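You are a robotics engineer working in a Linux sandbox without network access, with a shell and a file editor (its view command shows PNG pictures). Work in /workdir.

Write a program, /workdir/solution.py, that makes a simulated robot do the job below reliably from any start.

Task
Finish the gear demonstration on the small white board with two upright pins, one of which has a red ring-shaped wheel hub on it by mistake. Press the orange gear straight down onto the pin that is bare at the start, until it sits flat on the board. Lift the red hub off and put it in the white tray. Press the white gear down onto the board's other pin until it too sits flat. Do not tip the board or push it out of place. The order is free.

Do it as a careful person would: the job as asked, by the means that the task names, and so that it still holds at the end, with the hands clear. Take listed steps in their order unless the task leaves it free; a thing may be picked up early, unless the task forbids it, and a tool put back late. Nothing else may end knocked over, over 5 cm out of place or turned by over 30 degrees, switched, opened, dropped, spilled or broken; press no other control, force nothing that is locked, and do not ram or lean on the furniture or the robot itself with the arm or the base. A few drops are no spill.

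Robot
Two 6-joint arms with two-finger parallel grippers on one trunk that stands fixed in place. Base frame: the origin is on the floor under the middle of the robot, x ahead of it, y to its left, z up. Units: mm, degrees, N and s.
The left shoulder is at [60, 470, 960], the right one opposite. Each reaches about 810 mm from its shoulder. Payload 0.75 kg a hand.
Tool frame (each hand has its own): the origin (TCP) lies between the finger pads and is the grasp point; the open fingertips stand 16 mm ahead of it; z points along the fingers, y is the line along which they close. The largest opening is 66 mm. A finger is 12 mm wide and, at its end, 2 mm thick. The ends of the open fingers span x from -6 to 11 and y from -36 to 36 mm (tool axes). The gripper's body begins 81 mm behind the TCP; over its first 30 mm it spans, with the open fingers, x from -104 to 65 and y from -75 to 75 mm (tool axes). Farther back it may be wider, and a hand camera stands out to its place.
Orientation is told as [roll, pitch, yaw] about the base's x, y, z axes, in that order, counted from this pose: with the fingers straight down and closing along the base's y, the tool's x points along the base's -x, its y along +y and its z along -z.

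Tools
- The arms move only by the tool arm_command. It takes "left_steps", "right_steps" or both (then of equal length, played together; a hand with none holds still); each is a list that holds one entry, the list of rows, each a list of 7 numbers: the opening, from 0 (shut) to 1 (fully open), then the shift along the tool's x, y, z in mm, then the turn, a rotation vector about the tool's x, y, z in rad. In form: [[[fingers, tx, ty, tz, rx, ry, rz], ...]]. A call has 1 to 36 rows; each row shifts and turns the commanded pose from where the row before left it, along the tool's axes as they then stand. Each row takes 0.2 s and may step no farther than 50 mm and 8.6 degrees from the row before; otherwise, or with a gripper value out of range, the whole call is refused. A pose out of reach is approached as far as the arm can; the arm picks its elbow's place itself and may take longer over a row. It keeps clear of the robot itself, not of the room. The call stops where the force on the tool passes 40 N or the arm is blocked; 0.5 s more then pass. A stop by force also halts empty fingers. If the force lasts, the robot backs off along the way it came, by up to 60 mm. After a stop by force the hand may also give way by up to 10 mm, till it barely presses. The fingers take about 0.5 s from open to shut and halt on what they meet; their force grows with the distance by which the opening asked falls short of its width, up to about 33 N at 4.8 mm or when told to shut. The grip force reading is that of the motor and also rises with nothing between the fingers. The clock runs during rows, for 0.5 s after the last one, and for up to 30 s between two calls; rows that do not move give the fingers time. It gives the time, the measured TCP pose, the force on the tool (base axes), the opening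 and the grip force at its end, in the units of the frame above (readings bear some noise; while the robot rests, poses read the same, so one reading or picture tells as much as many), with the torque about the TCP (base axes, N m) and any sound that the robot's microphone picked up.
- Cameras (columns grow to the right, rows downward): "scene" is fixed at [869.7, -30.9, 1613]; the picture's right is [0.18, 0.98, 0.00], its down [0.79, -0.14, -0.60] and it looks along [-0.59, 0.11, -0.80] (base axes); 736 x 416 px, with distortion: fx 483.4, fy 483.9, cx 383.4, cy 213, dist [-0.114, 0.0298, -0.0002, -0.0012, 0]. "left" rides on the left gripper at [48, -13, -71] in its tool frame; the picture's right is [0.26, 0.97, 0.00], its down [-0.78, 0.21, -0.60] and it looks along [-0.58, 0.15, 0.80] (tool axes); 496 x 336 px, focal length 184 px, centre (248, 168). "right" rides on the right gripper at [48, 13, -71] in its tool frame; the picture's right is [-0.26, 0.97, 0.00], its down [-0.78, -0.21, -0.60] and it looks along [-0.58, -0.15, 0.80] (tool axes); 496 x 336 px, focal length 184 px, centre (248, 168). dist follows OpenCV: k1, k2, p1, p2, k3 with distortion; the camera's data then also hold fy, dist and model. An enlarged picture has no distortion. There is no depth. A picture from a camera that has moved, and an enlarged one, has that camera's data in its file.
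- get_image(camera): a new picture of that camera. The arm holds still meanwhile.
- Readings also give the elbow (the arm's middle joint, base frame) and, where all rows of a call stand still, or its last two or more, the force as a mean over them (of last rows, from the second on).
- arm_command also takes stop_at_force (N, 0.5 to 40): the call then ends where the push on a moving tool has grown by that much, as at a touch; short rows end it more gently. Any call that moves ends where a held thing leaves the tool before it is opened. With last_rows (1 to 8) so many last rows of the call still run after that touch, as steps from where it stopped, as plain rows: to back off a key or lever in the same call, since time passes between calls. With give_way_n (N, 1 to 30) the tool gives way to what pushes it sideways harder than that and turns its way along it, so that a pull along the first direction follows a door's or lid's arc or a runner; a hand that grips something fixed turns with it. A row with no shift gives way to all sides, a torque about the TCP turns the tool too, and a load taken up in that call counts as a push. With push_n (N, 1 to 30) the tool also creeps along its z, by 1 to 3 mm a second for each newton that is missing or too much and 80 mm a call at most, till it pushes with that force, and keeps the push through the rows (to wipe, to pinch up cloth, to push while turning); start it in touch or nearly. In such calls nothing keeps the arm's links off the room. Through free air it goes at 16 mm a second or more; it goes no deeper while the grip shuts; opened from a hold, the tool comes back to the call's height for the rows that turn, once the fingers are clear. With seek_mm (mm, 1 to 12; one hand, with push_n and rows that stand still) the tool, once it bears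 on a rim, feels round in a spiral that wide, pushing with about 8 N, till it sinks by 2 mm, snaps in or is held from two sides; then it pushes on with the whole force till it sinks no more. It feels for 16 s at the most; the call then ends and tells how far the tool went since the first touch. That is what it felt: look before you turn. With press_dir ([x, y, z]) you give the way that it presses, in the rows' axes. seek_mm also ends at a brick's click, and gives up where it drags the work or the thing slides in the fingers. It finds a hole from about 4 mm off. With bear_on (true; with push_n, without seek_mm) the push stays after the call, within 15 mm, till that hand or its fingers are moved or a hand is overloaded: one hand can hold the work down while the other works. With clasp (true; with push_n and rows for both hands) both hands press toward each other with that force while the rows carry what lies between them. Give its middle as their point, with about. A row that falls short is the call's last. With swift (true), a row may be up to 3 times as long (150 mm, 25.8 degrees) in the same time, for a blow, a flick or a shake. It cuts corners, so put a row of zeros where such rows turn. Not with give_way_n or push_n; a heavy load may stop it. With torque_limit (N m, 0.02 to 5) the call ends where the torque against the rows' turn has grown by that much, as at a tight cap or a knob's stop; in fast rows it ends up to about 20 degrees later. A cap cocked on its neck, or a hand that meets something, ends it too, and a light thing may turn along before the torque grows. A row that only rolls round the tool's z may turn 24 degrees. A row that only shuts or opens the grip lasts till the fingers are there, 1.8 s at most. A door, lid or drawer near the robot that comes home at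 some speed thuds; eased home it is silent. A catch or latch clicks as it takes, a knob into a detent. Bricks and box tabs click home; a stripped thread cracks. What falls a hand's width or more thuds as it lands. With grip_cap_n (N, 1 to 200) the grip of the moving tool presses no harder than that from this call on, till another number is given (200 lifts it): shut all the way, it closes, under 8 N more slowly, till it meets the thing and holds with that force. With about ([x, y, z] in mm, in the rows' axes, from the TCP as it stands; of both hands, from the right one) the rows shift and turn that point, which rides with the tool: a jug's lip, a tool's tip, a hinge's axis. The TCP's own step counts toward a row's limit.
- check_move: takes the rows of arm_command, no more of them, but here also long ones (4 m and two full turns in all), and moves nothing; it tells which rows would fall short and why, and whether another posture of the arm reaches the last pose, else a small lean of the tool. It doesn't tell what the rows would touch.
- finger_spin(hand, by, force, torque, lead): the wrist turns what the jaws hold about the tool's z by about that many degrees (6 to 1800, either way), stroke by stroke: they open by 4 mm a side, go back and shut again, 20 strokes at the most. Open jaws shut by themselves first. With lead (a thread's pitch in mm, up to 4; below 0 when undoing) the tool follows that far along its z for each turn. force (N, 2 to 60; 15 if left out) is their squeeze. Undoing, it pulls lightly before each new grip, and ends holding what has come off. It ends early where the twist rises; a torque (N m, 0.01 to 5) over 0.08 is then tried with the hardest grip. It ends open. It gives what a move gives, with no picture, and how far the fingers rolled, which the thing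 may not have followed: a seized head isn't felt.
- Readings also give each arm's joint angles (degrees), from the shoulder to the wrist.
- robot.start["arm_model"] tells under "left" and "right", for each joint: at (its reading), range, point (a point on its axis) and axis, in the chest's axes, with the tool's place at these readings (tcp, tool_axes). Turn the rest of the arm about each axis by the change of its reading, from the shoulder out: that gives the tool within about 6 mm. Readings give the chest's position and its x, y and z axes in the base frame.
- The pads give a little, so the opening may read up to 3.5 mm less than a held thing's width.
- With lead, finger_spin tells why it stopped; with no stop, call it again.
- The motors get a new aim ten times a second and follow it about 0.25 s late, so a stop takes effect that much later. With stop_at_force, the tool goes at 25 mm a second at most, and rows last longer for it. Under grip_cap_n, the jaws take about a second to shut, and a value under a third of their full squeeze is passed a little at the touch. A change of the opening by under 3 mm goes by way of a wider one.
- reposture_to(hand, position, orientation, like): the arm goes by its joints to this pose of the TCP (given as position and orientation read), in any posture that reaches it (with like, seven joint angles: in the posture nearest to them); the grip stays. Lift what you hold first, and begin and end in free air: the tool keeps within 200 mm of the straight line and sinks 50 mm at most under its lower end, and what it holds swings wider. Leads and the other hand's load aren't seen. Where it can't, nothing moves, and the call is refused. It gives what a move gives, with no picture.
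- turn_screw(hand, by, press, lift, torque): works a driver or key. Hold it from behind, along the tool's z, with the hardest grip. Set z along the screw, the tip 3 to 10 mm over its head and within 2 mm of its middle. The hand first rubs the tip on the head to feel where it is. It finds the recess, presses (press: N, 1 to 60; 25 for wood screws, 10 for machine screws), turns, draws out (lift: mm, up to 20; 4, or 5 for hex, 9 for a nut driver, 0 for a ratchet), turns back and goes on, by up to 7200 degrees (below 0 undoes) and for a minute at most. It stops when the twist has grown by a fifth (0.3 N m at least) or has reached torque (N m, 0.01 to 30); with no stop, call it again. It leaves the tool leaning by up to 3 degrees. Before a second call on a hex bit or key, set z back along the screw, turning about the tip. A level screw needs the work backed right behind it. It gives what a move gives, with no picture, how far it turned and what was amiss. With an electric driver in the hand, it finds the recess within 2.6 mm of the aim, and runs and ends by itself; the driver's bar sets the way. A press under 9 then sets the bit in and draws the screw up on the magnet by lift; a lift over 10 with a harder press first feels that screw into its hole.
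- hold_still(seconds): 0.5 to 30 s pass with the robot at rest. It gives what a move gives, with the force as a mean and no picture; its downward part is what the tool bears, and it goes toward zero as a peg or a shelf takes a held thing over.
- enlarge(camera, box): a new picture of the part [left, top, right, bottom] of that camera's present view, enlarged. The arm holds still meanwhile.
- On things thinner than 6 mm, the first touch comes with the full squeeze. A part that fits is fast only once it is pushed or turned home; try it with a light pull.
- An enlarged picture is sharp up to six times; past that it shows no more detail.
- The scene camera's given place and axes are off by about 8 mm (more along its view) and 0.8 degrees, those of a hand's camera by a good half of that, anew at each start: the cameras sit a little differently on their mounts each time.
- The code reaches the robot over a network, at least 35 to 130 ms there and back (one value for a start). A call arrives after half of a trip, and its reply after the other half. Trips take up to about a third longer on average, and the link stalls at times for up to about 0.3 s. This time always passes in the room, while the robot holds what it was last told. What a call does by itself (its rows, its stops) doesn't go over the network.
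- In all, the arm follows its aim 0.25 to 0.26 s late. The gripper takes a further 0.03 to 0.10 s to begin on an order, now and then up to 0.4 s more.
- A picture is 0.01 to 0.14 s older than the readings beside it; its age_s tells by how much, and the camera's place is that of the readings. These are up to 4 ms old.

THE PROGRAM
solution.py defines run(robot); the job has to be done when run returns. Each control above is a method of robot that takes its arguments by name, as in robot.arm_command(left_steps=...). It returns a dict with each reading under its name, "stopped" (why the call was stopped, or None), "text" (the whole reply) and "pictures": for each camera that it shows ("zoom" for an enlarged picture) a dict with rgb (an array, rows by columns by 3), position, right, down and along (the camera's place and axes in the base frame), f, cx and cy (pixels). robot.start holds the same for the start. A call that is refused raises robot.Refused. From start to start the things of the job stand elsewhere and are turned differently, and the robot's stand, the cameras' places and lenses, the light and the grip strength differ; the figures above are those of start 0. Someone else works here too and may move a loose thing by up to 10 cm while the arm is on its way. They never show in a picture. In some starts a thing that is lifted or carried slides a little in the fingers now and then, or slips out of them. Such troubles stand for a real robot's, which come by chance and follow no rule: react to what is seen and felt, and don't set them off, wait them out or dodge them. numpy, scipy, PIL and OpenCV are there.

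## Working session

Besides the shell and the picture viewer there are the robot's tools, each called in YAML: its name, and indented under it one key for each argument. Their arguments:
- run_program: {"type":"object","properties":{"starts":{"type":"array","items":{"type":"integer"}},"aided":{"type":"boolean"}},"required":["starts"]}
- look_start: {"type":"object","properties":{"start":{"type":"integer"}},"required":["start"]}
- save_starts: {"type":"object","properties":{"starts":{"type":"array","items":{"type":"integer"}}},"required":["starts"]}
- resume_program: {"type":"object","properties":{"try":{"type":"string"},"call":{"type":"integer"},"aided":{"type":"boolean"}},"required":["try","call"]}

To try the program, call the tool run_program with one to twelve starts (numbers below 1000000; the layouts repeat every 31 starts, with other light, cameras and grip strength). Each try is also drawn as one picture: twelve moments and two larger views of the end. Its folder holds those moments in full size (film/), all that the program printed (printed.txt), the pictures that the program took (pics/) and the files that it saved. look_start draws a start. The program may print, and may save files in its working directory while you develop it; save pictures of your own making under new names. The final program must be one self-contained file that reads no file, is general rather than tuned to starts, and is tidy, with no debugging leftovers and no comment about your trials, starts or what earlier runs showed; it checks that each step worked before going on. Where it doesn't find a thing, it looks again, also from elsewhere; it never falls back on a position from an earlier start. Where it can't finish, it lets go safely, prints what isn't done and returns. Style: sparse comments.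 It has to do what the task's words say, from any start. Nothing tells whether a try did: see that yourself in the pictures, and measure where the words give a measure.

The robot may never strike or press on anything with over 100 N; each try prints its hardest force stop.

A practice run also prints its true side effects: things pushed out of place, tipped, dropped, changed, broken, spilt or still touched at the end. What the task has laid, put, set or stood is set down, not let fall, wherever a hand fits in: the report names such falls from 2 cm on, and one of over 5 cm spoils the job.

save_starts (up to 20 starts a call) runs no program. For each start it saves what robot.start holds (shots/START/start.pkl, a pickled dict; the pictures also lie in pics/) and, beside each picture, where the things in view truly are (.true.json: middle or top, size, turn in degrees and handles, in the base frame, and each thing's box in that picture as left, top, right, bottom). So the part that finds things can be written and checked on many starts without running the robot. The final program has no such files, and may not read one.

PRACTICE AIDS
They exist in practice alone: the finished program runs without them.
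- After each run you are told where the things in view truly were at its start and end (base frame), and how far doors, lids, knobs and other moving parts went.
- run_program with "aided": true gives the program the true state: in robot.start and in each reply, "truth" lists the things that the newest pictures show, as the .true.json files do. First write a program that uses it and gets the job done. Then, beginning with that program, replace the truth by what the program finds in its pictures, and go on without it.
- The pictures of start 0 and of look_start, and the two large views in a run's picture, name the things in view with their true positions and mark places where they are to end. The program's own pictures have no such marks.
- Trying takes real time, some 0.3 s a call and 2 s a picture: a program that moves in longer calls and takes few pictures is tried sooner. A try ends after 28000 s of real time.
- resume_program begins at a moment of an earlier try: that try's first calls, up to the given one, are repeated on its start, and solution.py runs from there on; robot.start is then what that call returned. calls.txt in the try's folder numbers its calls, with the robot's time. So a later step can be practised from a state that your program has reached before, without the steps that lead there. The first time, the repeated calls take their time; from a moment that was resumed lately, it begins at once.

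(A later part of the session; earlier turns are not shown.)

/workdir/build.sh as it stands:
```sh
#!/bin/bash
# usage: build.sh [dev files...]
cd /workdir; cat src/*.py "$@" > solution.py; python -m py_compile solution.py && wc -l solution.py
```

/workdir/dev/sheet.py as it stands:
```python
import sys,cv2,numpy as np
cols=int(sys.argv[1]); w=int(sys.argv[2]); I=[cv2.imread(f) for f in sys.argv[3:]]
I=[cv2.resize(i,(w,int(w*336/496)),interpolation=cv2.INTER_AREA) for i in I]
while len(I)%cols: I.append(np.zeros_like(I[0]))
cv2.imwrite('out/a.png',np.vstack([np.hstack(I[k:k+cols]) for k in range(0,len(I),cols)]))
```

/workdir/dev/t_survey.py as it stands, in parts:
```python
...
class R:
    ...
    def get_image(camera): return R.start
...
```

View /workdir/runs/030_start311/film.png

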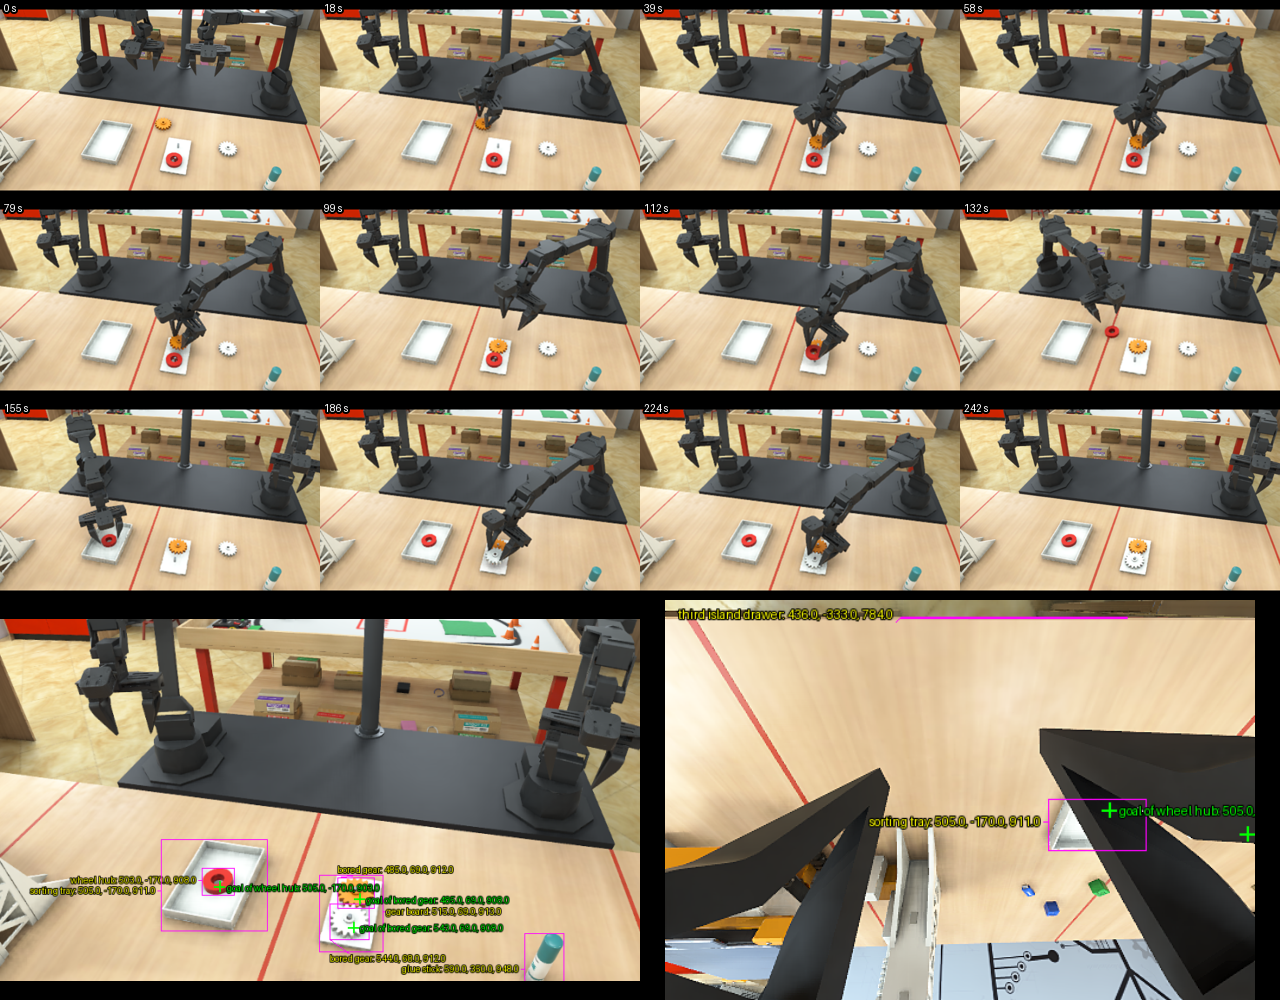

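run_program:
  starts: [312,313,314,315,316,317,318,319,320]

```text
start 312: the program ran to its end; ended at 132 s after 92 calls; force stops 0; side effects: none; picture: runs/031_start312/film.png
truly, at the start (base frame, mm): bored gear middle [433.0, -4.0, 904.0], turned -126.0 degrees; first gear pin top [465.0, 120.0, 908.0], turned -90.0 degrees; wheel hub middle [523.0, 116.0, 913.0], turned 0.0 degrees; white sorting tray top [485.0, -120.0, 903.0], turned 0.0 degrees; bored gear middle [381.0, 274.0, 904.0], turned -152.0 degrees; second gear pin top [523.0, 120.0, 908.0], turned -90.0 degrees; gear board middle [495.0, 120.0, 913.0], turned 0.0 degrees; second island drawer middle [486.0, 301.0, 784.0], slid to 0.0 (shut 0.0, open 312.0); white printer model dial middle [665.0, -525.0, 940.0], turned to -0.0 degrees (shut 0.0, open 60.0); white printer bed carriage middle [723.0, -675.0, 1021.0], slid to -0.0 (shut -50.0, open 30.0); glue stick middle [640.0, 400.0, 948.0], turned 0.0 degrees; white printer build plate middle [723.0, -675.0, 1057.0], turned -90.0 degrees; white printer gantry middle [708.0, -675.0, 1232.0], slid to -0.0 (shut -100.0, open 10.0); printed cube middle [665.0, 70.0, 914.0], turned 25.0 degrees; white printer print head middle [705.0, -675.0, 1249.0], slid to 0.0 (shut -90.0, open 90.0); sorting tray middle [485.0, -120.0, 911.0], turned 0.0 degrees
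truly, at the end (base frame, mm): bored gear middle [464.0, 119.0, 912.0], turned -102.0 degrees; first gear pin top [464.0, 120.0, 908.0], turned -90.0 degrees; wheel hub middle [485.0, -118.0, 908.0], turned -27.0 degrees; white sorting tray top [485.0, -120.0, 903.0], turned 0.0 degrees; bored gear middle [521.0, 119.0, 912.0], turned -150.0 degrees; second gear pin top [522.0, 119.0, 908.0], turned -90.0 degrees; glue stick middle [640.0, 400.0, 948.0], turned 0.0 degrees; second island drawer middle [486.0, 301.0, 784.0], slid to 0.0 (shut 0.0, open 312.0); third island drawer middle [486.0, -283.0, 784.0], slid to 0.0 (shut 0.0, open 312.0); sorting tray middle [485.0, -120.0, 911.0], turned 0.0 degrees; gear board middle [494.0, 119.0, 913.0], turned 0.0 degrees; white printer model dial middle [665.0, -525.0, 940.0], turned to -0.0 degrees (shut 0.0, open 60.0); hex driver middle [740.0, 420.0, 910.0], turned 80.0 degrees
truly, parts that move: second island drawer slides from 0 (shut) to 312 (open) mm: 0 at the start, 0 to 0 on the way, 0 at the end; white printer model dial turns from 0 (shut) to 60 (open) degrees: -0 at the start, -0 to -0 on the way, -0 at the end; white printer bed carriage slides from -50 (shut) to 30 (open) mm: -0 at the start, -0 to -0 on the way, -0 at the end; white printer gantry slides from -100 (shut) to 10 (open) mm: -0 at the start, -0 to -0 on the way, -0 at the end; white printer print head slides from -90 (shut) to 90 (open) mm: 0 at the start, 0 to 0 on the way, 0 at the end; third island drawer slides from 0 (shut) to 312 (open) mm: 0 at the start, 0 to 0 on the way, 0 at the end; wheel hub rib slides from 0 (shut) to 2 (open) mm: -0 at the start, -0 to -0 on the way, -0 at the end
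Done: both gears sit on their pins and the hub is in the tray.

start 313: the program ran to its end; ended at 180 s after 116 calls; force stops 0; side effects: none; picture: runs/031_start313/film.png
truly, at the start (base frame, mm): bored gear middle [351.0, 79.0, 904.0], turned -68.0 degrees; first gear pin top [450.0, 105.0, 908.0], turned -90.0 degrees; wheel hub middle [508.0, 101.0, 913.0], turned 0.0 degrees; white sorting tray top [470.0, -135.0, 903.0], turned 0.0 degrees; bored gear middle [481.0, 249.0, 904.0], turned 7.0 degrees; second gear pin top [508.0, 105.0, 908.0], turned -90.0 degrees; sorting tray middle [470.0, -135.0, 911.0], turned 0.0 degrees; gear board middle [480.0, 105.0, 913.0], turned 0.0 degrees; second island drawer middle [436.0, 351.0, 784.0], slid to 0.0 (shut 0.0, open 312.0); glue stick middle [590.0, 450.0, 948.0], turned 0.0 degrees; third island drawer middle [436.0, -233.0, 784.0], slid to 0.0 (shut 0.0, open 312.0); printed cube middle [650.0, 55.0, 914.0], turned 25.0 degrees; hex driver middle [690.0, 470.0, 910.0], turned 80.0 degrees
truly, at the end (base frame, mm): bored gear middle [449.0, 105.0, 912.0], turned -55.0 degrees; first gear pin top [450.0, 105.0, 908.0], turned -90.0 degrees; wheel hub middle [466.0, -135.0, 908.0], turned -28.0 degrees; white sorting tray top [470.0, -135.0, 903.0], turned 0.0 degrees; bored gear middle [507.0, 104.0, 912.0], turned 5.0 degrees; second gear pin top [508.0, 104.0, 908.0], turned -90.0 degrees; white printer model dial middle [615.0, -475.0, 940.0], turned to -0.0 degrees (shut 0.0, open 60.0); sorting tray middle [470.0, -135.0, 911.0], turned 0.0 degrees; third island drawer middle [436.0, -233.0, 784.0], slid to 0.0 (shut 0.0, open 312.0); gear board middle [480.0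, 105.0, 913.0], turned 0.0 degrees; white printer bed carriage middle [673.0, -625.0, 1021.0], slid to -0.0 (shut -50.0, open 30.0); white printer build plate middle [673.0, -625.0, 1057.0], turned -90.0 degrees; white printer gantry middle [658.0, -625.0, 1232.0], slid to -0.0 (shut -100.0, open 10.0)
truly, parts that move: second island drawer slides from 0 (shut) to 312 (open) mm: 0 at the start, 0 to 0 on the way, 0 at the end; third island drawer slides from 0 (shut) to 312 (open) mm: 0 at the start, 0 to 0 on the way, 0 at the end; second pull-out board slides from 0 (shut) to 300 (open) mm: 0 at the start, 0 to 0 on the way, 0 at the end; white printer model dial turns from 0 (shut) to 60 (open) degrees: -0 at the start, -0 to -0 on the way, -0 at the end; white printer bed carriage slides from -50 (shut) to 30 (open) mm: -0 at the start, -0 to -0 on the way, -0 at the end; white printer gantry slides from -100 (shut) to 10 (open) mm: -0 at the start, -0 to -0 on the way, -0 at the end; wheel hub rib slides from 0 (shut) to 2 (open) mm: -0 at the start, -0 to -0 on the way, -0 at the end; third pull-out board slides from 0 (shut) to 300 (open) mm: 0 at the start, 0 to 0 on the way, 0 at the end
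Done: both gears sit on their pins and the hub is in the tray.

start 314: the program ran to its end; ended at 146 s after 101 calls; force stops 0; side effects: wheel hub was let fall 4 cm into its place; picture: runs/031_start314/film.png
truly, at the start (base frame, mm): bored gear middle [504.0, 6.0, 904.0], turned 53.0 degrees; first gear pin top [531.0, 120.0, 908.0], turned -90.0 degrees; wheel hub middle [589.0, 116.0, 913.0], turned 0.0 degrees; white sorting tray top [551.0, -120.0, 903.0], turned 0.0 degrees; bored gear middle [453.0, 255.0, 904.0], turned -49.0 degrees; second gear pin top [589.0, 120.0, 908.0], turned -90.0 degrees; sorting tray middle [551.0, -120.0, 911.0], turned 0.0 degrees; gear board middle [561.0, 120.0, 913.0], turned 0.0 degrees; second island drawer middle [486.0, 301.0, 784.0], slid to 0.0 (shut 0.0, open 312.0); third island drawer middle [486.0, -283.0, 784.0], slid to 0.0 (shut 0.0, open 312.0); glue stick middle [640.0, 400.0, 948.0], turned 0.0 degrees
truly, at the end (base frame, mm): bored gear middle [531.0, 119.0, 912.0], turned 65.0 degrees; first gear pin top [530.0, 120.0, 908.0], turned -90.0 degrees; wheel hub middle [547.0, -125.0, 908.0], turned -21.0 degrees; white sorting tray top [551.0, -120.0, 903.0], turned 0.0 degrees; bored gear middle [588.0, 119.0, 912.0], turned -47.0 degrees; second gear pin top [588.0, 120.0, 908.0], turned -90.0 degrees; glue stick middle [640.0, 400.0, 948.0], turned 0.0 degrees; second island drawer middle [486.0, 301.0, 784.0], slid to 0.0 (shut 0.0, open 312.0); third island drawer middle [486.0, -283.0, 784.0], slid to 0.0 (shut 0.0, open 312.0); sorting tray middle [551.0, -120.0, 911.0], turned 0.0 degrees; gear board middle [560.0, 120.0, 913.0], turned 0.0 degrees
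truly, parts that move: second island drawer slides from 0 (shut) to 312 (open) mm: 0 at the start, 0 to 0 on the way, 0 at the end; third island drawer slides from 0 (shut) to 312 (open) mm: 0 at the start, 0 to 0 on the way, 0 at the end; second pull-out board slides from 0 (shut) to 300 (open) mm: 0 at the start, 0 to 0 on the way, 0 at the end; wheel hub rib slides from 0 (shut) to 2 (open) mm: -0 at the start, -0 to -0 on the way, -0 at the end; third pull-out board slides from 0 (shut) to 300 (open) mm: 0 at the start, 0 to 0 on the way, 0 at the end
Done: both gears sit on their pins and the hub is in the tray.

start 315: the program ran to its end; ended at 166 s after 109 calls; force stops 0; side effects: none; picture: runs/031_start315/film.png
truly, at the start (base frame, mm): bored gear middle [400.0, 120.0, 904.0], turned 13.0 degrees; first gear pin top [497.0, 170.0, 908.0], turned -90.0 degrees; wheel hub middle [555.0, 166.0, 913.0], turned 0.0 degrees; white sorting tray top [517.0, -70.0, 903.0], turned 0.0 degrees; bored gear middle [509.0, 311.0, 904.0], turned -86.0 degrees; second gear pin top [555.0, 170.0, 908.0], turned -90.0 degrees; gear board middle [527.0, 170.0, 913.0], turned 0.0 degrees; sorting tray middle [517.0, -70.0, 911.0], turned 0.0 degrees; second island drawer middle [436.0, 351.0, 784.0], slid to 0.0 (shut 0.0, open 312.0); glue stick middle [590.0, 450.0, 948.0], turned 0.0 degrees; third island drawer middle [436.0, -233.0, 784.0], slid to 0.0 (shut 0.0, open 312.0); printed cube middle [697.0, 120.0, 914.0], turned 25.0 degrees; hex driver middle [690.0, 470.0, 910.0], turned 80.0 degrees
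truly, at the end (base frame, mm): bored gear middle [497.0, 169.0, 912.0], turned 24.0 degrees; first gear pin top [497.0, 169.0, 908.0], turned -91.0 degrees; wheel hub middle [523.0, -65.0, 908.0], turned -35.0 degrees; white sorting tray top [517.0, -70.0, 903.0], turned 0.0 degrees; bored gear middle [555.0, 168.0, 912.0], turned -98.0 degrees; second gear pin top [555.0, 168.0, 908.0], turned -91.0 degrees; glue stick middle [590.0, 450.0, 948.0], turned 0.0 degrees; white printer model dial middle [615.0, -475.0, 940.0], turned to -0.0 degrees (shut 0.0, open 60.0); gear board middle [527.0, 168.0, 913.0], turned -1.0 degrees; third island drawer middle [436.0, -233.0, 784.0], slid to 0.0 (shut 0.0, open 312.0); hex driver middle [690.0, 470.0, 910.0], turned 80.0 degrees; white printer bed carriage middle [673.0, -625.0, 1021.0], slid to -0.0 (shut -50.0, open 30.0); white printer build plate middle [673.0, -625.0, 1057.0], turned -90.0 degrees; sorting tray middle [517.0, -70.0, 911.0], turned 0.0 degrees
truly, parts that move: second island drawer slides from 0 (shut) to 312 (open) mm: 0 at the start, 0 to 0 on the way, 0 at the end; third island drawer slides from 0 (shut) to 312 (open) mm: 0 at the start, 0 to 0 on the way, 0 at the end; white printer model dial turns from 0 (shut) to 60 (open) degrees: -0 at the start, -0 to -0 on the way, -0 at the end; wheel hub rib slides from 0 (shut) to 2 (open) mm: -0 at the start, -0 to -0 on the way, -0 at the end; white printer bed carriage slides from -50 (shut) to 30 (open) mm: -0 at the start, -0 to -0 on the way, -0 at the end
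Done: both gears sit on their pins and the hub is in the tray.

start 316: the program ran to its end; ended at 161 s after 109 calls; force stops 0; side effects: none; picture: runs/031_start316/film.png
truly, at the start (base frame, mm): bored gear middle [490.0, 45.0, 904.0], turned -64.0 degrees; first gear pin top [530.0, 170.0, 908.0], turned -90.0 degrees; wheel hub middle [588.0, 166.0, 913.0], turned 0.0 degrees; white sorting tray top [550.0, -70.0, 903.0], turned 0.0 degrees; bored gear middle [404.0, 303.0, 904.0], turned 160.0 degrees; second gear pin top [588.0, 170.0, 908.0], turned -90.0 degrees; gear board middle [560.0, 170.0, 913.0], turned 0.0 degrees; sorting tray middle [550.0, -70.0, 911.0], turned 0.0 degrees; second island drawer middle [436.0, 351.0, 784.0], slid to 0.0 (shut 0.0, open 312.0); glue stick middle [590.0, 450.0, 948.0], turned 0.0 degrees; third island drawer middle [436.0, -233.0, 784.0], slid to 0.0 (shut 0.0, open 312.0); hex driver middle [690.0, 470.0, 910.0], turned 80.0 degrees; second pull-out board middle [478.0, 351.0, 681.0], slid to 0.0 (shut 0.0, open 300.0); printed cube middle [730.0, 120.0, 914.0], turned 25.0 degrees
truly, at the end (base frame, mm): bored gear middle [531.0, 170.0, 912.0], turned -42.0 degrees; first gear pin top [531.0, 171.0, 908.0], turned -91.0 degrees; wheel hub middle [552.0, -70.0, 908.0], turned -32.0 degrees; white sorting tray top [550.0, -70.0, 903.0], turned 0.0 degrees; bored gear middle [590.0, 170.0, 912.0], turned 149.0 degrees; second gear pin top [589.0, 170.0, 908.0], turned -91.0 degrees; glue stick middle [590.0, 450.0, 948.0], turned 0.0 degrees; white printer model dial middle [615.0, -475.0, 940.0], turned to -0.0 degrees (shut 0.0, open 60.0); third island drawer middle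 [436.0, -233.0, 784.0], slid to 0.0 (shut 0.0, open 312.0); gear board middle [561.0, 171.0, 913.0], turned -1.0 degrees; hex driver middle [690.0, 470.0, 910.0], turned 80.0 degrees; white printer bed carriage middle [673.0, -625.0, 1021.0], slid to -0.0 (shut -50.0, open 30.0); white printer build plate middle [673.0, -625.0, 1057.0], turned -90.0 degrees; wheel hub rib middle [562.0, -76.0, 910.0], slid to -0.0 (shut 0.0, open 2.0); sorting tray middle [550.0, -70.0, 911.0], turned 0.0 degrees
truly, parts that move: second island drawer slides from 0 (shut) to 312 (open) mm: 0 at the start, 0 to 0 on the way, 0 at the end; third island drawer slides from 0 (shut) to 312 (open) mm: 0 at the start, 0 to 0 on the way, 0 at the end; second pull-out board slides from 0 (shut) to 300 (open) mm: 0 at the start, 0 to 0 on the way, 0 at the end; white printer model dial turns from 0 (shut) to 60 (open) degrees: -0 at the start, -0 to -0 on the way, -0 at the end; wheel hub rib slides from 0 (shut) to 2 (open) mm: -0 at the start, -0 to -0 on the way, -0 at the end; third pull-out board slides from 0 (shut) to 300 (open) mm: 0 at the start, 0 to 0 on the way, 0 at the end; white printer bed carriage slides from -50 (shut) to 30 (open) mm: -0 at the start, -0 to -0 on the way, -0 at the end
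Done: both gears sit on their pins and the hub is in the tray.

start 317: the program ran to its end; ended at 269 s after 167 calls; force stops 0; side effects: none; picture: runs/031_start317/film.png
truly, at the start (base frame, mm): bored gear middle [416.0, -40.0, 904.0], turned 36.0 degrees; first gear pin top [450.0, 67.0, 908.0], turned -90.0 degrees; wheel hub middle [508.0, 63.0, 913.0], turned 0.0 degrees; white sorting tray top [470.0, -173.0, 903.0], turned 0.0 degrees; bored gear middle [369.0, 232.0, 904.0], turned -25.0 degrees; second gear pin top [508.0, 67.0, 908.0], turned -90.0 degrees; gear board middle [480.0, 67.0, 913.0], turned 0.0 degrees; sorting tray middle [470.0, -173.0, 911.0], turned 0.0 degrees; second island drawer middle [436.0, 301.0, 784.0], slid to 0.0 (shut 0.0, open 312.0); third island drawer middle [436.0, -283.0, 784.0], slid to 0.0 (shut 0.0, open 312.0); glue stick middle [590.0, 400.0, 948.0], turned 0.0 degrees; printed cube middle [650.0, 17.0, 914.0], turned 25.0 degrees
truly, at the end (base frame, mm): bored gear middle [455.0, 64.0, 912.0], turned 47.0 degrees; first gear pin top [455.0, 64.0, 908.0], turned -92.0 degrees; wheel hub middle [470.0, -173.0, 908.0], turned -28.0 degrees; white sorting tray top [470.0, -173.0, 903.0], turned 0.0 degrees; bored gear middle [512.0, 61.0, 912.0], turned -9.0 degrees; second gear pin top [513.0, 62.0, 908.0], turned -92.0 degrees; glue stick middle [590.0, 400.0, 948.0], turned 0.0 degrees; sorting tray middle [470.0, -173.0, 911.0], turned 0.0 degrees; second island drawer middle [436.0, 301.0, 784.0], slid to 0.0 (shut 0.0, open 312.0); third island drawer middle [436.0, -283.0, 784.0], slid to 0.0 (shut 0.0, open 312.0); white printer model dial middle [615.0, -525.0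, 940.0], turned to -0.0 degrees (shut 0.0, open 60.0); hex driver middle [690.0, 420.0, 910.0], turned 80.0 degrees; gear board middle [485.0, 63.0, 913.0], turned -2.0 degrees
truly, parts that move: second island drawer slides from 0 (shut) to 312 (open) mm: 0 at the start, 0 to 0 on the way, 0 at the end; third island drawer slides from 0 (shut) to 312 (open) mm: 0 at the start, 0 to 0 on the way, 0 at the end; second pull-out board slides from 0 (shut) to 300 (open) mm: 0 at the start, 0 to 0 on the way, 0 at the end; wheel hub rib slides from 0 (shut) to 2 (open) mm: -0 at the start, -0 to -0 on the way, -0 at the end; third pull-out board slides from 0 (shut) to 300 (open) mm: 0 at the start, 0 to 0 on the way, 0 at the end; white printer model dial turns from 0 (shut) to 60 (open) degrees: -0 at the start, -0 to -0 on the way, -0 at the end
Done: both gears sit on their pins and the hub is in the tray.

start 318: the program ran to its end; ended at 150 s after 102 calls; force stops 0; side effects: none; picture: runs/031_start318/film.png
truly, at the start (base frame, mm): bored gear middle [453.0, 25.0, 904.0], turned 53.0 degrees; first gear pin top [500.0, 133.0, 908.0], turned -90.0 degrees; wheel hub middle [558.0, 130.0, 913.0], turned 0.0 degrees; white sorting tray top [520.0, -107.0, 903.0], turned 0.0 degrees; bored gear middle [508.0, 226.0, 904.0], turned -29.0 degrees; second gear pin top [558.0, 133.0, 908.0], turned -90.0 degrees; gear board middle [530.0, 133.0, 913.0], turned 0.0 degrees; sorting tray middle [520.0, -107.0, 911.0], turned 0.0 degrees; third island drawer middle [486.0, -183.0, 784.0], slid to 0.0 (shut 0.0, open 312.0); second island drawer middle [486.0, 401.0, 784.0], slid to 0.0 (shut 0.0, open 312.0); printed cube middle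 [700.0, 83.0, 914.0], turned 25.0 degrees
truly, at the end (base frame, mm): bored gear middle [500.0, 132.0, 912.0], turned 60.0 degrees; first gear pin top [499.0, 133.0, 908.0], turned -90.0 degrees; wheel hub middle [518.0, -107.0, 908.0], turned -26.0 degrees; white sorting tray top [520.0, -107.0, 903.0], turned 0.0 degrees; bored gear middle [557.0, 132.0, 912.0], turned -19.0 degrees; second gear pin top [557.0, 133.0, 908.0], turned -90.0 degrees; glue stick middle [640.0, 500.0, 948.0], turned 0.0 degrees; white printer model dial middle [665.0, -425.0, 940.0], turned to -0.0 degrees (shut 0.0, open 60.0); gear board middle [529.0, 133.0, 913.0], turned 0.0 degrees; wheel hub rib middle [529.0, -112.0, 910.0], slid to -0.0 (shut 0.0, open 2.0); sorting tray middle [520.0, -107.0, 911.0], turned 0.0 degrees; third island drawer middle [486.0, -183.0, 784.0], slid to 0.0 (shut 0.0, open 312.0); white printer bed carriage middle [723.0, -575.0, 1021.0], slid to -0.0 (shut -50.0, open 30.0); white printer build plate middle [723.0, -575.0, 1057.0], turned -90.0 degrees
truly, parts that move: third island drawer slides from 0 (shut) to 312 (open) mm: 0 at the start, 0 to 0 on the way, 0 at the end; second island drawer slides from 0 (shut) to 312 (open) mm: 0 at the start, 0 to 0 on the way, 0 at the end; white printer bed carriage slides from -50 (shut) to 30 (open) mm: -0 at the start, -0 to -0 on the way, -0 at the end; second pull-out board slides from 0 (shut) to 300 (open) mm: 0 at the start, 0 to 0 on the way, 0 at the end; wheel hub rib slides from 0 (shut) to 2 (open) mm: -0 at the start, -0 to -0 on the way, -0 at the end; third pull-out board slides from 0 (shut) to 300 (open) mm: 0 at the start, 0 to 0 on the way, 0 at the end; white printer model dial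 turns from 0 (shut) to 60 (open) degrees: -0 at the start, -0 to -0 on the way, -0 at the end
Done: both gears sit on their pins and the hub is in the tray.

start 319: the program ran to its end; ended at 220 s after 142 calls; force stops 0; side effects: none; picture: runs/031_start319/film.png
truly, at the start (base frame, mm): bored gear middle [391.0, 66.0, 904.0], turned 146.0 degrees; first gear pin top [516.0, 170.0, 908.0], turned -90.0 degrees; wheel hub middle [574.0, 166.0, 913.0], turned 0.0 degrees; white sorting tray top [536.0, -70.0, 903.0], turned 0.0 degrees; bored gear middle [552.0, 259.0, 904.0], turned -112.0 degrees; second gear pin top [574.0, 170.0, 908.0], turned -90.0 degrees; gear board middle [546.0, 170.0, 913.0], turned 0.0 degrees; glue stick middle [590.0, 450.0, 948.0], turned 0.0 degrees; sorting tray middle [536.0, -70.0, 911.0], turned 0.0 degrees; second island drawer middle [436.0, 351.0, 784.0], slid to 0.0 (shut 0.0, open 312.0); hex driver middle [690.0, 470.0, 910.0], turned 80.0 degrees; third island drawer middle [436.0, -233.0, 784.0], slid to 0.0 (shut 0.0, open 312.0); printed cube middle [716.0, 120.0, 914.0], turned 25.0 degrees; second pull-out board middle [478.0, 351.0, 681.0], slid to 0.0 (shut 0.0, open 300.0); test dowel middle [790.0, 450.0, 985.0], turned 0.0 degrees
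truly, at the end (base frame, mm): bored gear middle [512.0, 169.0, 912.0], turned 163.0 degrees; first gear pin top [513.0, 169.0, 908.0], turned -92.0 degrees; wheel hub middle [533.0, -72.0, 908.0], turned -41.0 degrees; white sorting tray top [536.0, -70.0, 903.0], turned 0.0 degrees; bored gear middle [570.0, 166.0, 912.0], turned -58.0 degrees; second gear pin top [571.0, 167.0, 908.0], turned -92.0 degrees; glue stick middle [590.0, 450.0, 948.0], turned 0.0 degrees; white printer model dial middle [615.0, -475.0, 940.0], turned to -0.0 degrees (shut 0.0, open 60.0); gear board middle [543.0, 168.0, 913.0], turned -2.0 degrees; third island drawer middle [436.0, -233.0, 784.0], slid to 0.0 (shut 0.0, open 312.0); hex driver middle [690.0, 470.0, 910.0], turned 80.0 degrees; white printer bed carriage middle [673.0, -625.0, 1021.0], slid to -0.0 (shut -50.0, open 30.0); white printer build plate middle [673.0, -625.0, 1057.0], turned -90.0 degrees; white printer gantry middle [658.0, -625.0, 1232.0], slid to -0.0 (shut -100.0, open 10.0); sorting tray middle [536.0, -70.0, 911.0], turned 0.0 degrees
truly, parts that move: second island drawer slides from 0 (shut) to 312 (open) mm: 0 at the start, 0 to 0 on the way, 0 at the end; third island drawer slides from 0 (shut) to 312 (open) mm: 0 at the start, 0 to 0 on the way, 0 at the end; second pull-out board slides from 0 (shut) to 300 (open) mm: 0 at the start, 0 to 0 on the way, 0 at the end; white printer model dial turns from 0 (shut) to 60 (open) degrees: -0 at the start, -0 to -0 on the way, -0 at the end; white printer bed carriage slides from -50 (shut) to 30 (open) mm: -0 at the start, -0 to -0 on the way, -0 at the end; white printer gantry slides from -100 (shut) to 10 (open) mm: -0 at the start, -0 to -0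 on the way, -0 at the end; wheel hub rib slides from 0 (shut) to 2 (open) mm: -0 at the start, -0 to -0 on the way, -0 at the end; third pull-out board slides from 0 (shut) to 300 (open) mm: 0 at the start, 0 to 0 on the way, 0 at the end
Done: both gears sit on their pins and the hub is in the tray.

start 320: the program ran to its end; ended at 159 s after 110 calls; force stops 0; side effects: none; picture: runs/031_start320/film.png
truly, at the start (base frame, mm): bored gear middle [517.0, 38.0, 904.0], turned 7.0 degrees; first gear pin top [541.0, 170.0, 908.0], turned -90.0 degrees; wheel hub middle [599.0, 166.0, 913.0], turned 0.0 degrees; white sorting tray top [561.0, -70.0, 903.0], turned 0.0 degrees; bored gear middle [455.0, 232.0, 904.0], turned 57.0 degrees; second gear pin top [599.0, 170.0, 908.0], turned -90.0 degrees; gear board middle [571.0, 170.0, 913.0], turned 0.0 degrees; sorting tray middle [561.0, -70.0, 911.0], turned 0.0 degrees; glue stick middle [590.0, 450.0, 948.0], turned 0.0 degrees; second island drawer middle [436.0, 351.0, 784.0], slid to 0.0 (shut 0.0, open 312.0); third island drawer middle [436.0, -233.0, 784.0], slid to 0.0 (shut 0.0, open 312.0); hex driver middle [690.0, 470.0, 910.0], turned 80.0 degrees
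truly, at the end (base frame, mm): bored gear middle [540.0, 169.0, 912.0], turned 20.0 degrees; first gear pin top [541.0, 170.0, 908.0], turned -90.0 degrees; wheel hub middle [561.0, -68.0, 908.0], turned -66.0 degrees; white sorting tray top [561.0, -70.0, 903.0], turned 0.0 degrees; bored gear middle [599.0, 170.0, 912.0], turned 66.0 degrees; second gear pin top [599.0, 169.0, 908.0], turned -90.0 degrees; glue stick middle [590.0, 450.0, 948.0], turned 0.0 degrees; white printer model dial middle [615.0, -475.0, 940.0], turned to -0.0 degrees (shut 0.0, open 60.0); gear board middle [571.0, 169.0, 913.0], turned 0.0 degrees; hex driver middle [690.0, 470.0, 910.0], turned 80.0 degrees; white printer bed carriage middle [673.0, -625.0, 1021.0], slid to -0.0 (shut -50.0, open 30.0); white printer build plate middle [673.0, -625.0, 1057.0], turned -90.0 degrees; sorting tray middle [561.0, -70.0, 911.0], turned 0.0 degrees
truly, parts that move: second island drawer slides from 0 (shut) to 312 (open) mm: 0 at the start, 0 to 0 on the way, 0 at the end; third island drawer slides from 0 (shut) to 312 (open) mm: 0 at the start, 0 to 0 on the way, 0 at the end; white printer model dial turns from 0 (shut) to 60 (open) degrees: -0 at the start, -0 to -0 on the way, -0 at the end; white printer bed carriage slides from -50 (shut) to 30 (open) mm: -0 at the start, -0 to -0 on the way, -0 at the end; wheel hub rib slides from 0 (shut) to 2 (open) mm: -0 at the start, -0 to -0 on the way, -0 at the end
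Done: both gears sit on their pins and the hub is in the tray.
```

```bash
cd /workdir && awk '{printf "%s:%s%s ", $1,$2,substr($4,1,1)}' runs/031_start314/calls.txt; echo; ls runs/031_start314/pics/*.png | xargs -n1 basename | tr '\n' ' '; echo;  awk '{printf "%s:%s%s ", $1,$2,substr($4,1,1)}' runs/031_start317/calls.txt
```

```text
1:2.0a 2:4.6a 3:4.6g 4:9.1a 5:9.2e 6:9.3e 7:9.8e 8:11.8a 9:11.8e 10:14.9a 11:14.9e 12:16.6a 13:18.4a 14:20.1a 15:20.2e 16:22.3a 17:22.3e 18:25.6a 19:25.6e 20:28.7a 21:28.7e 22:31.9a 23:32.0e 24:33.8a 25:36.4a 26:36.4e 27:39.6a 28:39.7e 29:41.7a 30:43.9a 31:44.6a 32:46.2a 33:47.8a 34:49.1a 35:49.2e 36:51.2a 37:51.2e 38:54.3a 39:54.3e 40:55.8a 41:57.5a 42:59.3a 43:59.4e 44:62.0a 45:62.0e 46:64.1a 47:65.3a 48:66.4a 49:67.6a 50:68.3a 51:69.7a 52:71.2a 53:73.0a 54:76.0a 55:79.8a 56:79.9e 57:80.1e 58:83.1a 59:83.2e 60:86.0a 61:86.1e 62:87.5a 63:88.5a 64:90.3a 65:92.0a 66:92.1e 67:95.5a 68:97.6a 69:98.6a 70:99.8a 71:99.8e 72:101.3a 73:101.3e 74:104.6a 75:107.0a 76:107.0e 77:110.9a 78:110.9e 79:113.9a 80:114.0e 81:115.7a 82:117.5a 83:119.2a 84:119.3e 85:122.2a 86:122.2e 87:125.3a 88:125.4e 89:128.8a 90:128.8e 91:132.3a 92:132.3e 93:134.9a 94:136.9a 95:137.6a 96:139.0a 97:140.7a 98:142.2a 99:142.3e 100:145.6a 101:145.7g 
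000_left.png 000_right.png 000_scene.png 003_scene.png 005_zoom.png 006_zoom.png 007_zoom.png 010_zoom.png 013_zoom.png 018_zoom.png 020_zoom.png 023_zoom.png 025_zoom.png 028_zoom.png 031_zoom.png 034_zoom.png 042_zoom.png 045_zoom.png 047_zoom.png 052_zoom.png 054_zoom.png 068_zoom.png 069_zoom.png 072_zoom.png 074_zoom.png 080_zoom.png 086_zoom.png 089_zoom.png 093_zoom.png 095_zoom.png 098_zoom.png 102_zoom.png 105_zoom.png 107_zoom.png 110_zoom.png 112_zoom.png 120_zoom.png 123_scene.png 
1:2.2a 2:4.6a 3:4.7g 4:9.5a 5:9.5e 6:9.7e 7:10.3e 8:12.2a 9:12.3e 10:15.5a 11:15.6e 12:18.5a 13:18.6e 14:20.3a 15:21.2a 16:23.0a 17:24.8a 18:24.9e 19:27.0a 20:27.3e 21:30.4a 22:30.5e 23:32.2a 24:34.8a 25:34.9e 26:38.0a 27:38.1e 28:41.4a 29:41.5e 30:44.5a 31:44.6e 32:49.2a 33:49.2e 34:52.4a 35:52.5e 36:54.4a 37:57.0a 38:57.1e 39:60.2a 40:60.3e 41:63.6a 42:63.7e 43:68.5a 44:68.6e 45:72.2a 46:74.3a 47:75.3a 48:76.3a 49:77.1a 50:78.7a 51:80.3a 52:82.1a 53:82.2e 54:84.3a 55:84.4e 56:87.4a 57:87.5e 58:90.4a 59:90.5e 60:92.2a 61:94.0a 62:95.6a 63:95.7e 64:98.1a 65:98.1e 66:100.2a 67:101.4a 68:102.6a 69:103.4a 70:105.0a 71:106.6a 72:108.4a 73:111.4a 74:114.8a 75:114.9e 76:115.1e 77:118.1a 78:118.2e 79:119.7a 80:120.7a 81:122.5a 82:124.5a 83:124.6e 84:127.1a 85:127.2g 86:128.5a 87:128.6e 88:130.7a 89:132.1a 90:133.3a 91:134.1a 92:135.7a 93:137.2a 94:139.1a 95:139.1e 96:142.2a 97:144.4a 98:144.5e 99:148.0a 100:148.0e 101:151.0a 102:151.1e 103:153.1a 104:154.8a 105:156.6a 106:156.7e 107:159.9a 108:160.0e 109:163.9a 110:164.0e 111:168.1a 112:168.2e 113:171.8a 114:171.9e 115:176.5a 116:176.6e 117:180.3a 118:182.9a 119:183.0e 120:186.8a 121:186.8e 122:190.4a 123:190.5e 124:196.2a 125:196.3e 126:199.6a 127:199.7e 128:202.1a 129:204.3a 130:205.3a 131:206.3a 132:207.1a 133:208.5a 134:210.1a 135:211.9a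 136:212.0e 137:218.0a 138:218.0e 139:219.7a 140:219.8e 141:224.8a 142:224.9e 143:230.8a 144:230.9e 145:232.5a 146:234.3a 147:235.9a 148:236.0e 149:238.1a 150:238.2e 151:242.8a 152:242.9e 153:247.3a 154:247.4e 155:250.8a 156:250.9e 157:254.5a 158:254.6e 159:256.8a 160:258.8a 161:259.6a 162:261.3a 163:262.9a 164:264.9a 165:265.0e 166:268.4a 167:268.5g 
```

```bash
cd /workdir && A=runs/031_start314/pics; B=runs/031_start317/pics; python dev/sheet.py 4 380 $A/080_zoom.png $A/086_zoom.png $A/089_zoom.png $A/093_zoom.png $(ls $B/*zoom.png | tail -19 | head -12); ls $B/*zoom.png | tail -19 | head -12 | xargs -n1 basename | tr '\n' ' '
```

```text
137_zoom.png 139_zoom.png 143_zoom.png 145_zoom.png 148_zoom.png 150_zoom.png 152_zoom.png 162_zoom.png 165_zoom.png 167_zoom.png 169_zoom.png 172_zoom.png 
```

View /workdir/out/a.png

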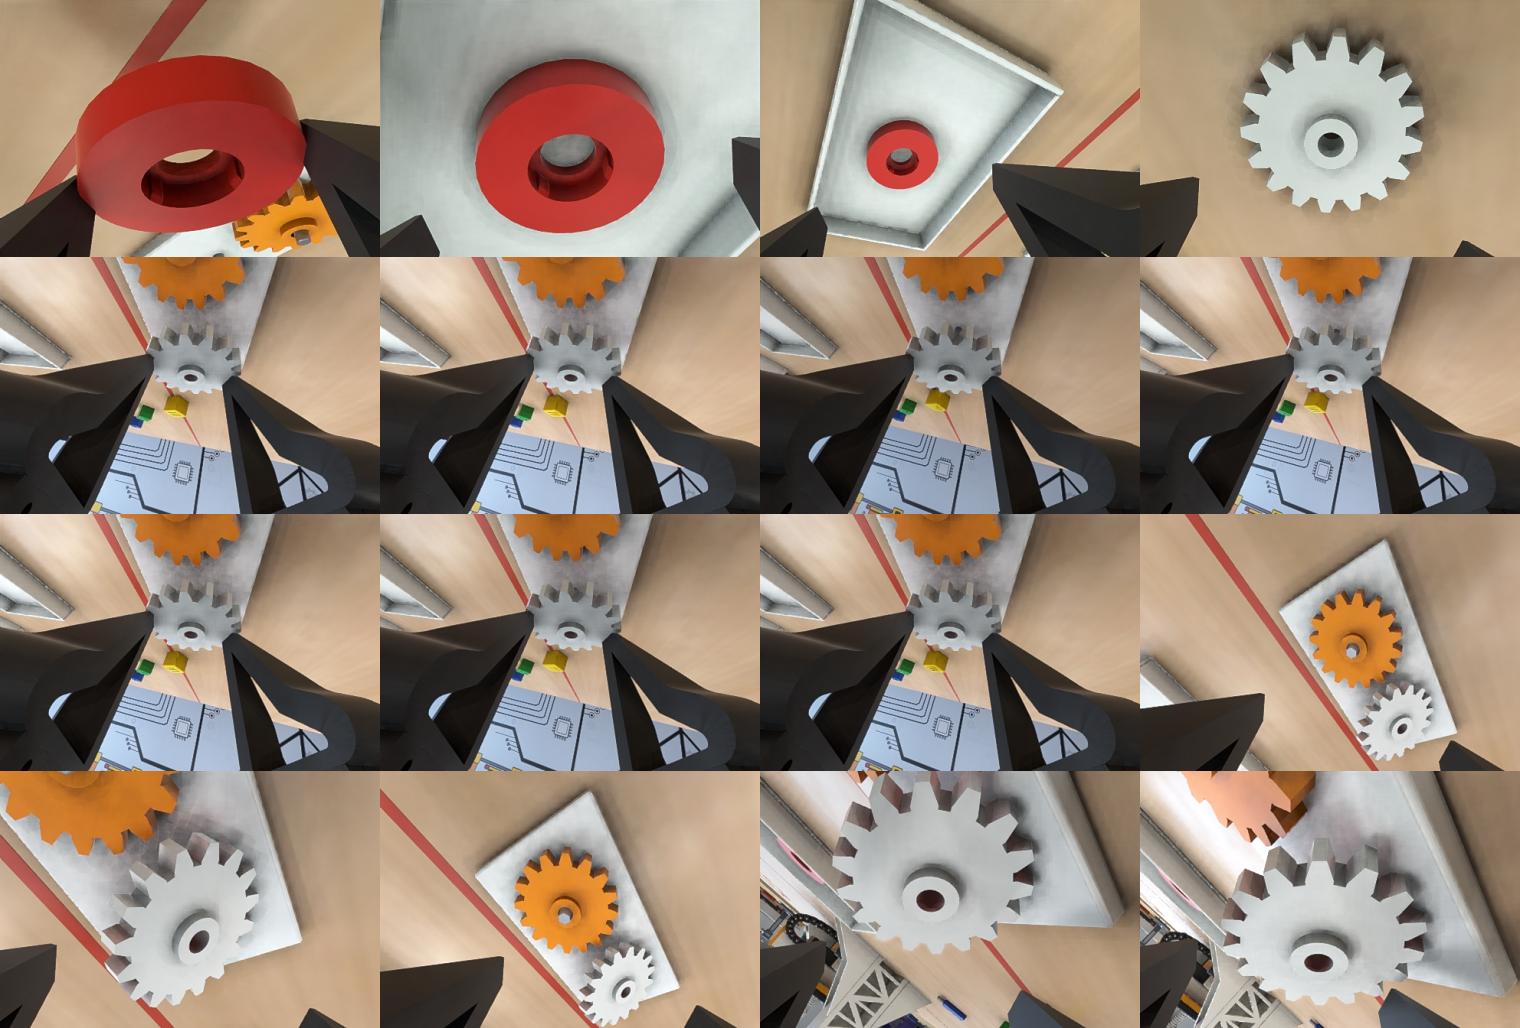

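```bash
cd /workdir && cat > solution.py <<'E'
def run(robot):
    s = robot.start
    print(s["left_position"], s["left_orientation"], s["left_wrist_force"], s["left_width"])
    r = robot.get_image(camera="left")
    T = r.get("truth") or []
    T = T.get("things", []) if isinstance(T, dict) else T
    print([(t["name"], t.get("centre", t.get("top")), t.get("tilt")) for t in T if "gear" in t["name"]])
E
```

```text
(no output)
```

resume_program:
  try: "031_start317"
  call: 127
  aided: true

```text
start 317: the program ran to its end; ended at 199 s after 1 calls; force stops 0; side effects: pin gear white is still touched; picture: runs/032_start317/film.png
truly, at the start (base frame, mm): bored gear middle [416.0, -40.0, 904.0], turned 36.0 degrees; first gear pin top [450.0, 67.0, 908.0], turned -90.0 degrees; wheel hub middle [508.0, 63.0, 913.0], turned 0.0 degrees; white sorting tray top [470.0, -173.0, 903.0], turned 0.0 degrees; bored gear middle [369.0, 232.0, 904.0], turned -25.0 degrees; second gear pin top [508.0, 67.0, 908.0], turned -90.0 degrees; gear board middle [480.0, 67.0, 913.0], turned 0.0 degrees; sorting tray middle [470.0, -173.0, 911.0], turned 0.0 degrees; second island drawer middle [436.0, 301.0, 784.0], slid to 0.0 (shut 0.0, open 312.0); third island drawer middle [436.0, -283.0, 784.0], slid to 0.0 (shut 0.0, open 312.0); glue stick middle [590.0, 400.0, 948.0], turned 0.0 degrees; printed cube middle [650.0, 17.0, 914.0], turned 25.0 degrees
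truly, at the end (base frame, mm): bored gear middle [451.0, 67.0, 912.0], turned 46.0 degrees; first gear pin top [452.0, 68.0, 908.0], turned -93.0 degrees; wheel hub middle [472.0, -172.0, 908.0], turned -32.0 degrees; white sorting tray top [470.0, -173.0, 903.0], turned 0.0 degrees; bored gear middle [510.0, 71.0, 933.0], turned -9.0 degrees; second gear pin top [510.0, 65.0, 908.0], turned -93.0 degrees; gear board middle [482.0, 67.0, 913.0], turned -3.0 degrees; printed cube middle [650.0, 17.0, 914.0], turned 25.0 degrees; sorting tray middle [470.0, -173.0, 911.0], turned 0.0 degrees; printed cube middle [720.0, -73.0, 914.0], turned 50.0 degrees; glue stick middle [590.0, 400.0, 948.0], turned 0.0 degrees; white printer model dial middle [615.0, -525.0, 940.0], turned to -0.0 degrees (shut 0.0, open 60.0); hex driver middle [690.0, 420.0, 910.0], turned 80.0 degrees; memory stick middle [740.0, -233.0, 905.0], turned 30.0 degrees; printed cube middle [830.0, -153.0, 914.0], turned 0.0 degrees; test dowel middle [790.0, 400.0, 985.0], turned 0.0 degrees
truly, parts that move: second island drawer slides from 0 (shut) to 312 (open) mm: 0 at the start, 0 to 0 on the way, 0 at the end; third island drawer slides from 0 (shut) to 312 (open) mm: 0 at the start, 0 to 0 on the way, 0 at the end; second pull-out board slides from 0 (shut) to 300 (open) mm: 0 at the start, 0 to 0 on the way, 0 at the end; third pull-out board slides from 0 (shut) to 300 (open) mm: 0 at the start, 0 to 0 on the way, 0 at the end; white printer model dial turns from 0 (shut) to 60 (open) degrees: -0 at the start, -0 to -0 on the way, -0 at the end
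[507.7, 67.9, 950.0] [-8.7, -27.0, -14.7] [-13.9, 13.4, -2.9] 47.9
[('bored gear', [451.0, 67.0, 912.0], 0), ('first gear pin', [452.0, 68.0, 908.0], None), ('bored gear', [510.0, 71.0, 933.0], 8), ('second gear pin', [510.0, 65.0, 908.0], None), ('gear board', [482.0, 67.0, 913.0], 0)]
```

resume_program:
  try: "031_start317"
  call: 128
  aided: true

```text
start 317: the program ran to its end; ended at 201 s after 1 calls; force stops 0; side effects: pin gear white is still touched; picture: runs/033_start317/film.png
truly, at the start (base frame, mm): bored gear middle [416.0, -40.0, 904.0], turned 36.0 degrees; first gear pin top [450.0, 67.0, 908.0], turned -90.0 degrees; wheel hub middle [508.0, 63.0, 913.0], turned 0.0 degrees; white sorting tray top [470.0, -173.0, 903.0], turned 0.0 degrees; bored gear middle [369.0, 232.0, 904.0], turned -25.0 degrees; second gear pin top [508.0, 67.0, 908.0], turned -90.0 degrees; gear board middle [480.0, 67.0, 913.0], turned 0.0 degrees; sorting tray middle [470.0, -173.0, 911.0], turned 0.0 degrees; second island drawer middle [436.0, 301.0, 784.0], slid to 0.0 (shut 0.0, open 312.0); third island drawer middle [436.0, -283.0, 784.0], slid to 0.0 (shut 0.0, open 312.0); glue stick middle [590.0, 400.0, 948.0], turned 0.0 degrees; printed cube middle [650.0, 17.0, 914.0], turned 25.0 degrees
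truly, at the end (base frame, mm): bored gear middle [451.0, 67.0, 912.0], turned 46.0 degrees; first gear pin top [452.0, 68.0, 908.0], turned -93.0 degrees; wheel hub middle [472.0, -172.0, 908.0], turned -32.0 degrees; white sorting tray top [470.0, -173.0, 903.0], turned 0.0 degrees; bored gear middle [511.0, 69.0, 930.0], turned -9.0 degrees; second gear pin top [510.0, 65.0, 908.0], turned -93.0 degrees; gear board middle [482.0, 67.0, 913.0], turned -3.0 degrees; printed cube middle [650.0, 17.0, 914.0], turned 25.0 degrees; sorting tray middle [470.0, -173.0, 911.0], turned 0.0 degrees; printed cube middle [720.0, -73.0, 914.0], turned 50.0 degrees; glue stick middle [590.0, 400.0, 948.0], turned 0.0 degrees; white printer model dial middle [615.0, -525.0, 940.0], turned to -0.0 degrees (shut 0.0, open 60.0); hex driver middle [690.0, 420.0, 910.0], turned 80.0 degrees; memory stick middle [740.0, -233.0, 905.0], turned 30.0 degrees; printed cube middle [830.0, -153.0, 914.0], turned 0.0 degrees; test dowel middle [790.0, 400.0, 985.0], turned 0.0 degrees
truly, parts that move: second island drawer slides from 0 (shut) to 312 (open) mm: 0 at the start, 0 to 0 on the way, 0 at the end; third island drawer slides from 0 (shut) to 312 (open) mm: 0 at the start, 0 to 0 on the way, 0 at the end; white printer model dial turns from 0 (shut) to 60 (open) degrees: -0 at the start, -0 to -0 on the way, -0 at the end
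[508.3, 66.4, 947.6] [-8.9, -27.3, -14.6] [3.4, -1.7, 6.2] 48.0
[('bored gear', [451.0, 67.0, 912.0], 0), ('first gear pin', [452.0, 68.0, 908.0], None), ('bored gear', [511.0, 69.0, 930.0], 8), ('second gear pin', [510.0, 65.0, 908.0], None), ('gear board', [482.0, 67.0, 913.0], 0)]
```

resume_program:
  try: "031_start317"
  call: 131
  aided: true

```text
start 317: the program ran to its end; ended at 205 s after 1 calls; force stops 0; side effects: pin gear white is still touched; pin gear white does not stay where it was left; picture: runs/034_start317/film.png
truly, at the start (base frame, mm): bored gear middle [416.0, -40.0, 904.0], turned 36.0 degrees; first gear pin top [450.0, 67.0, 908.0], turned -90.0 degrees; wheel hub middle [508.0, 63.0, 913.0], turned 0.0 degrees; white sorting tray top [470.0, -173.0, 903.0], turned 0.0 degrees; bored gear middle [369.0, 232.0, 904.0], turned -25.0 degrees; second gear pin top [508.0, 67.0, 908.0], turned -90.0 degrees; gear board middle [480.0, 67.0, 913.0], turned 0.0 degrees; sorting tray middle [470.0, -173.0, 911.0], turned 0.0 degrees; second island drawer middle [436.0, 301.0, 784.0], slid to 0.0 (shut 0.0, open 312.0); third island drawer middle [436.0, -283.0, 784.0], slid to 0.0 (shut 0.0, open 312.0); glue stick middle [590.0, 400.0, 948.0], turned 0.0 degrees; printed cube middle [650.0, 17.0, 914.0], turned 25.0 degrees
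truly, at the end (base frame, mm): bored gear middle [454.0, 65.0, 912.0], turned 46.0 degrees; first gear pin top [455.0, 65.0, 908.0], turned -93.0 degrees; wheel hub middle [472.0, -172.0, 908.0], turned -32.0 degrees; white sorting tray top [470.0, -173.0, 903.0], turned 0.0 degrees; bored gear middle [514.0, 66.0, 930.0], turned -8.0 degrees; second gear pin top [513.0, 62.0, 908.0], turned -93.0 degrees; gear board middle [485.0, 64.0, 913.0], turned -3.0 degrees; printed cube middle [650.0, 17.0, 914.0], turned 25.0 degrees; sorting tray middle [470.0, -173.0, 911.0], turned 0.0 degrees; printed cube middle [720.0, -73.0, 914.0], turned 50.0 degrees; glue stick middle [590.0, 400.0, 948.0], turned 0.0 degrees; white printer model dial middle [615.0, -525.0, 940.0], turned to -0.0 degrees (shut 0.0, open 60.0); hex driver middle [690.0, 420.0, 910.0], turned 80.0 degrees; memory stick middle [740.0, -233.0, 905.0], turned 30.0 degrees; printed cube middle [830.0, -153.0, 914.0], turned 0.0 degrees; test dowel middle [790.0, 400.0, 985.0], turned 0.0 degrees
truly, parts that move: second island drawer slides from 0 (shut) to 312 (open) mm: 0 at the start, 0 to 0 on the way, 0 at the end; third island drawer slides from 0 (shut) to 312 (open) mm: 0 at the start, 0 to 0 on the way, 0 at the end; white printer model dial turns from 0 (shut) to 60 (open) degrees: -0 at the start, -0 to -0 on the way, -0 at the end
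[510.8, 62.5, 946.6] [-10.6, -29.5, -13.7] [8.8, -6.6, 20.2] 48.0
[('bored gear', [454.0, 65.0, 912.0], 0), ('first gear pin', [455.0, 65.0, 908.0], None), ('bored gear', [514.0, 66.0, 930.0], 10), ('second gear pin', [513.0, 62.0, 908.0], None), ('gear board', [485.0, 64.0, 913.0], 0)]
```

```bash
cd /workdir && ./build.sh && md5sum solution.py; ls -d runs/03[2-4]*; ls runs/032*/pics | tail -4
```

```text
1325 solution.py
3cd6def37c7b1181a25987f9d02b694e  solution.py
runs/032_start317
runs/033_start317
runs/034_start317
153_zoom.json
153_zoom.png
154_left.json
154_left.png
```

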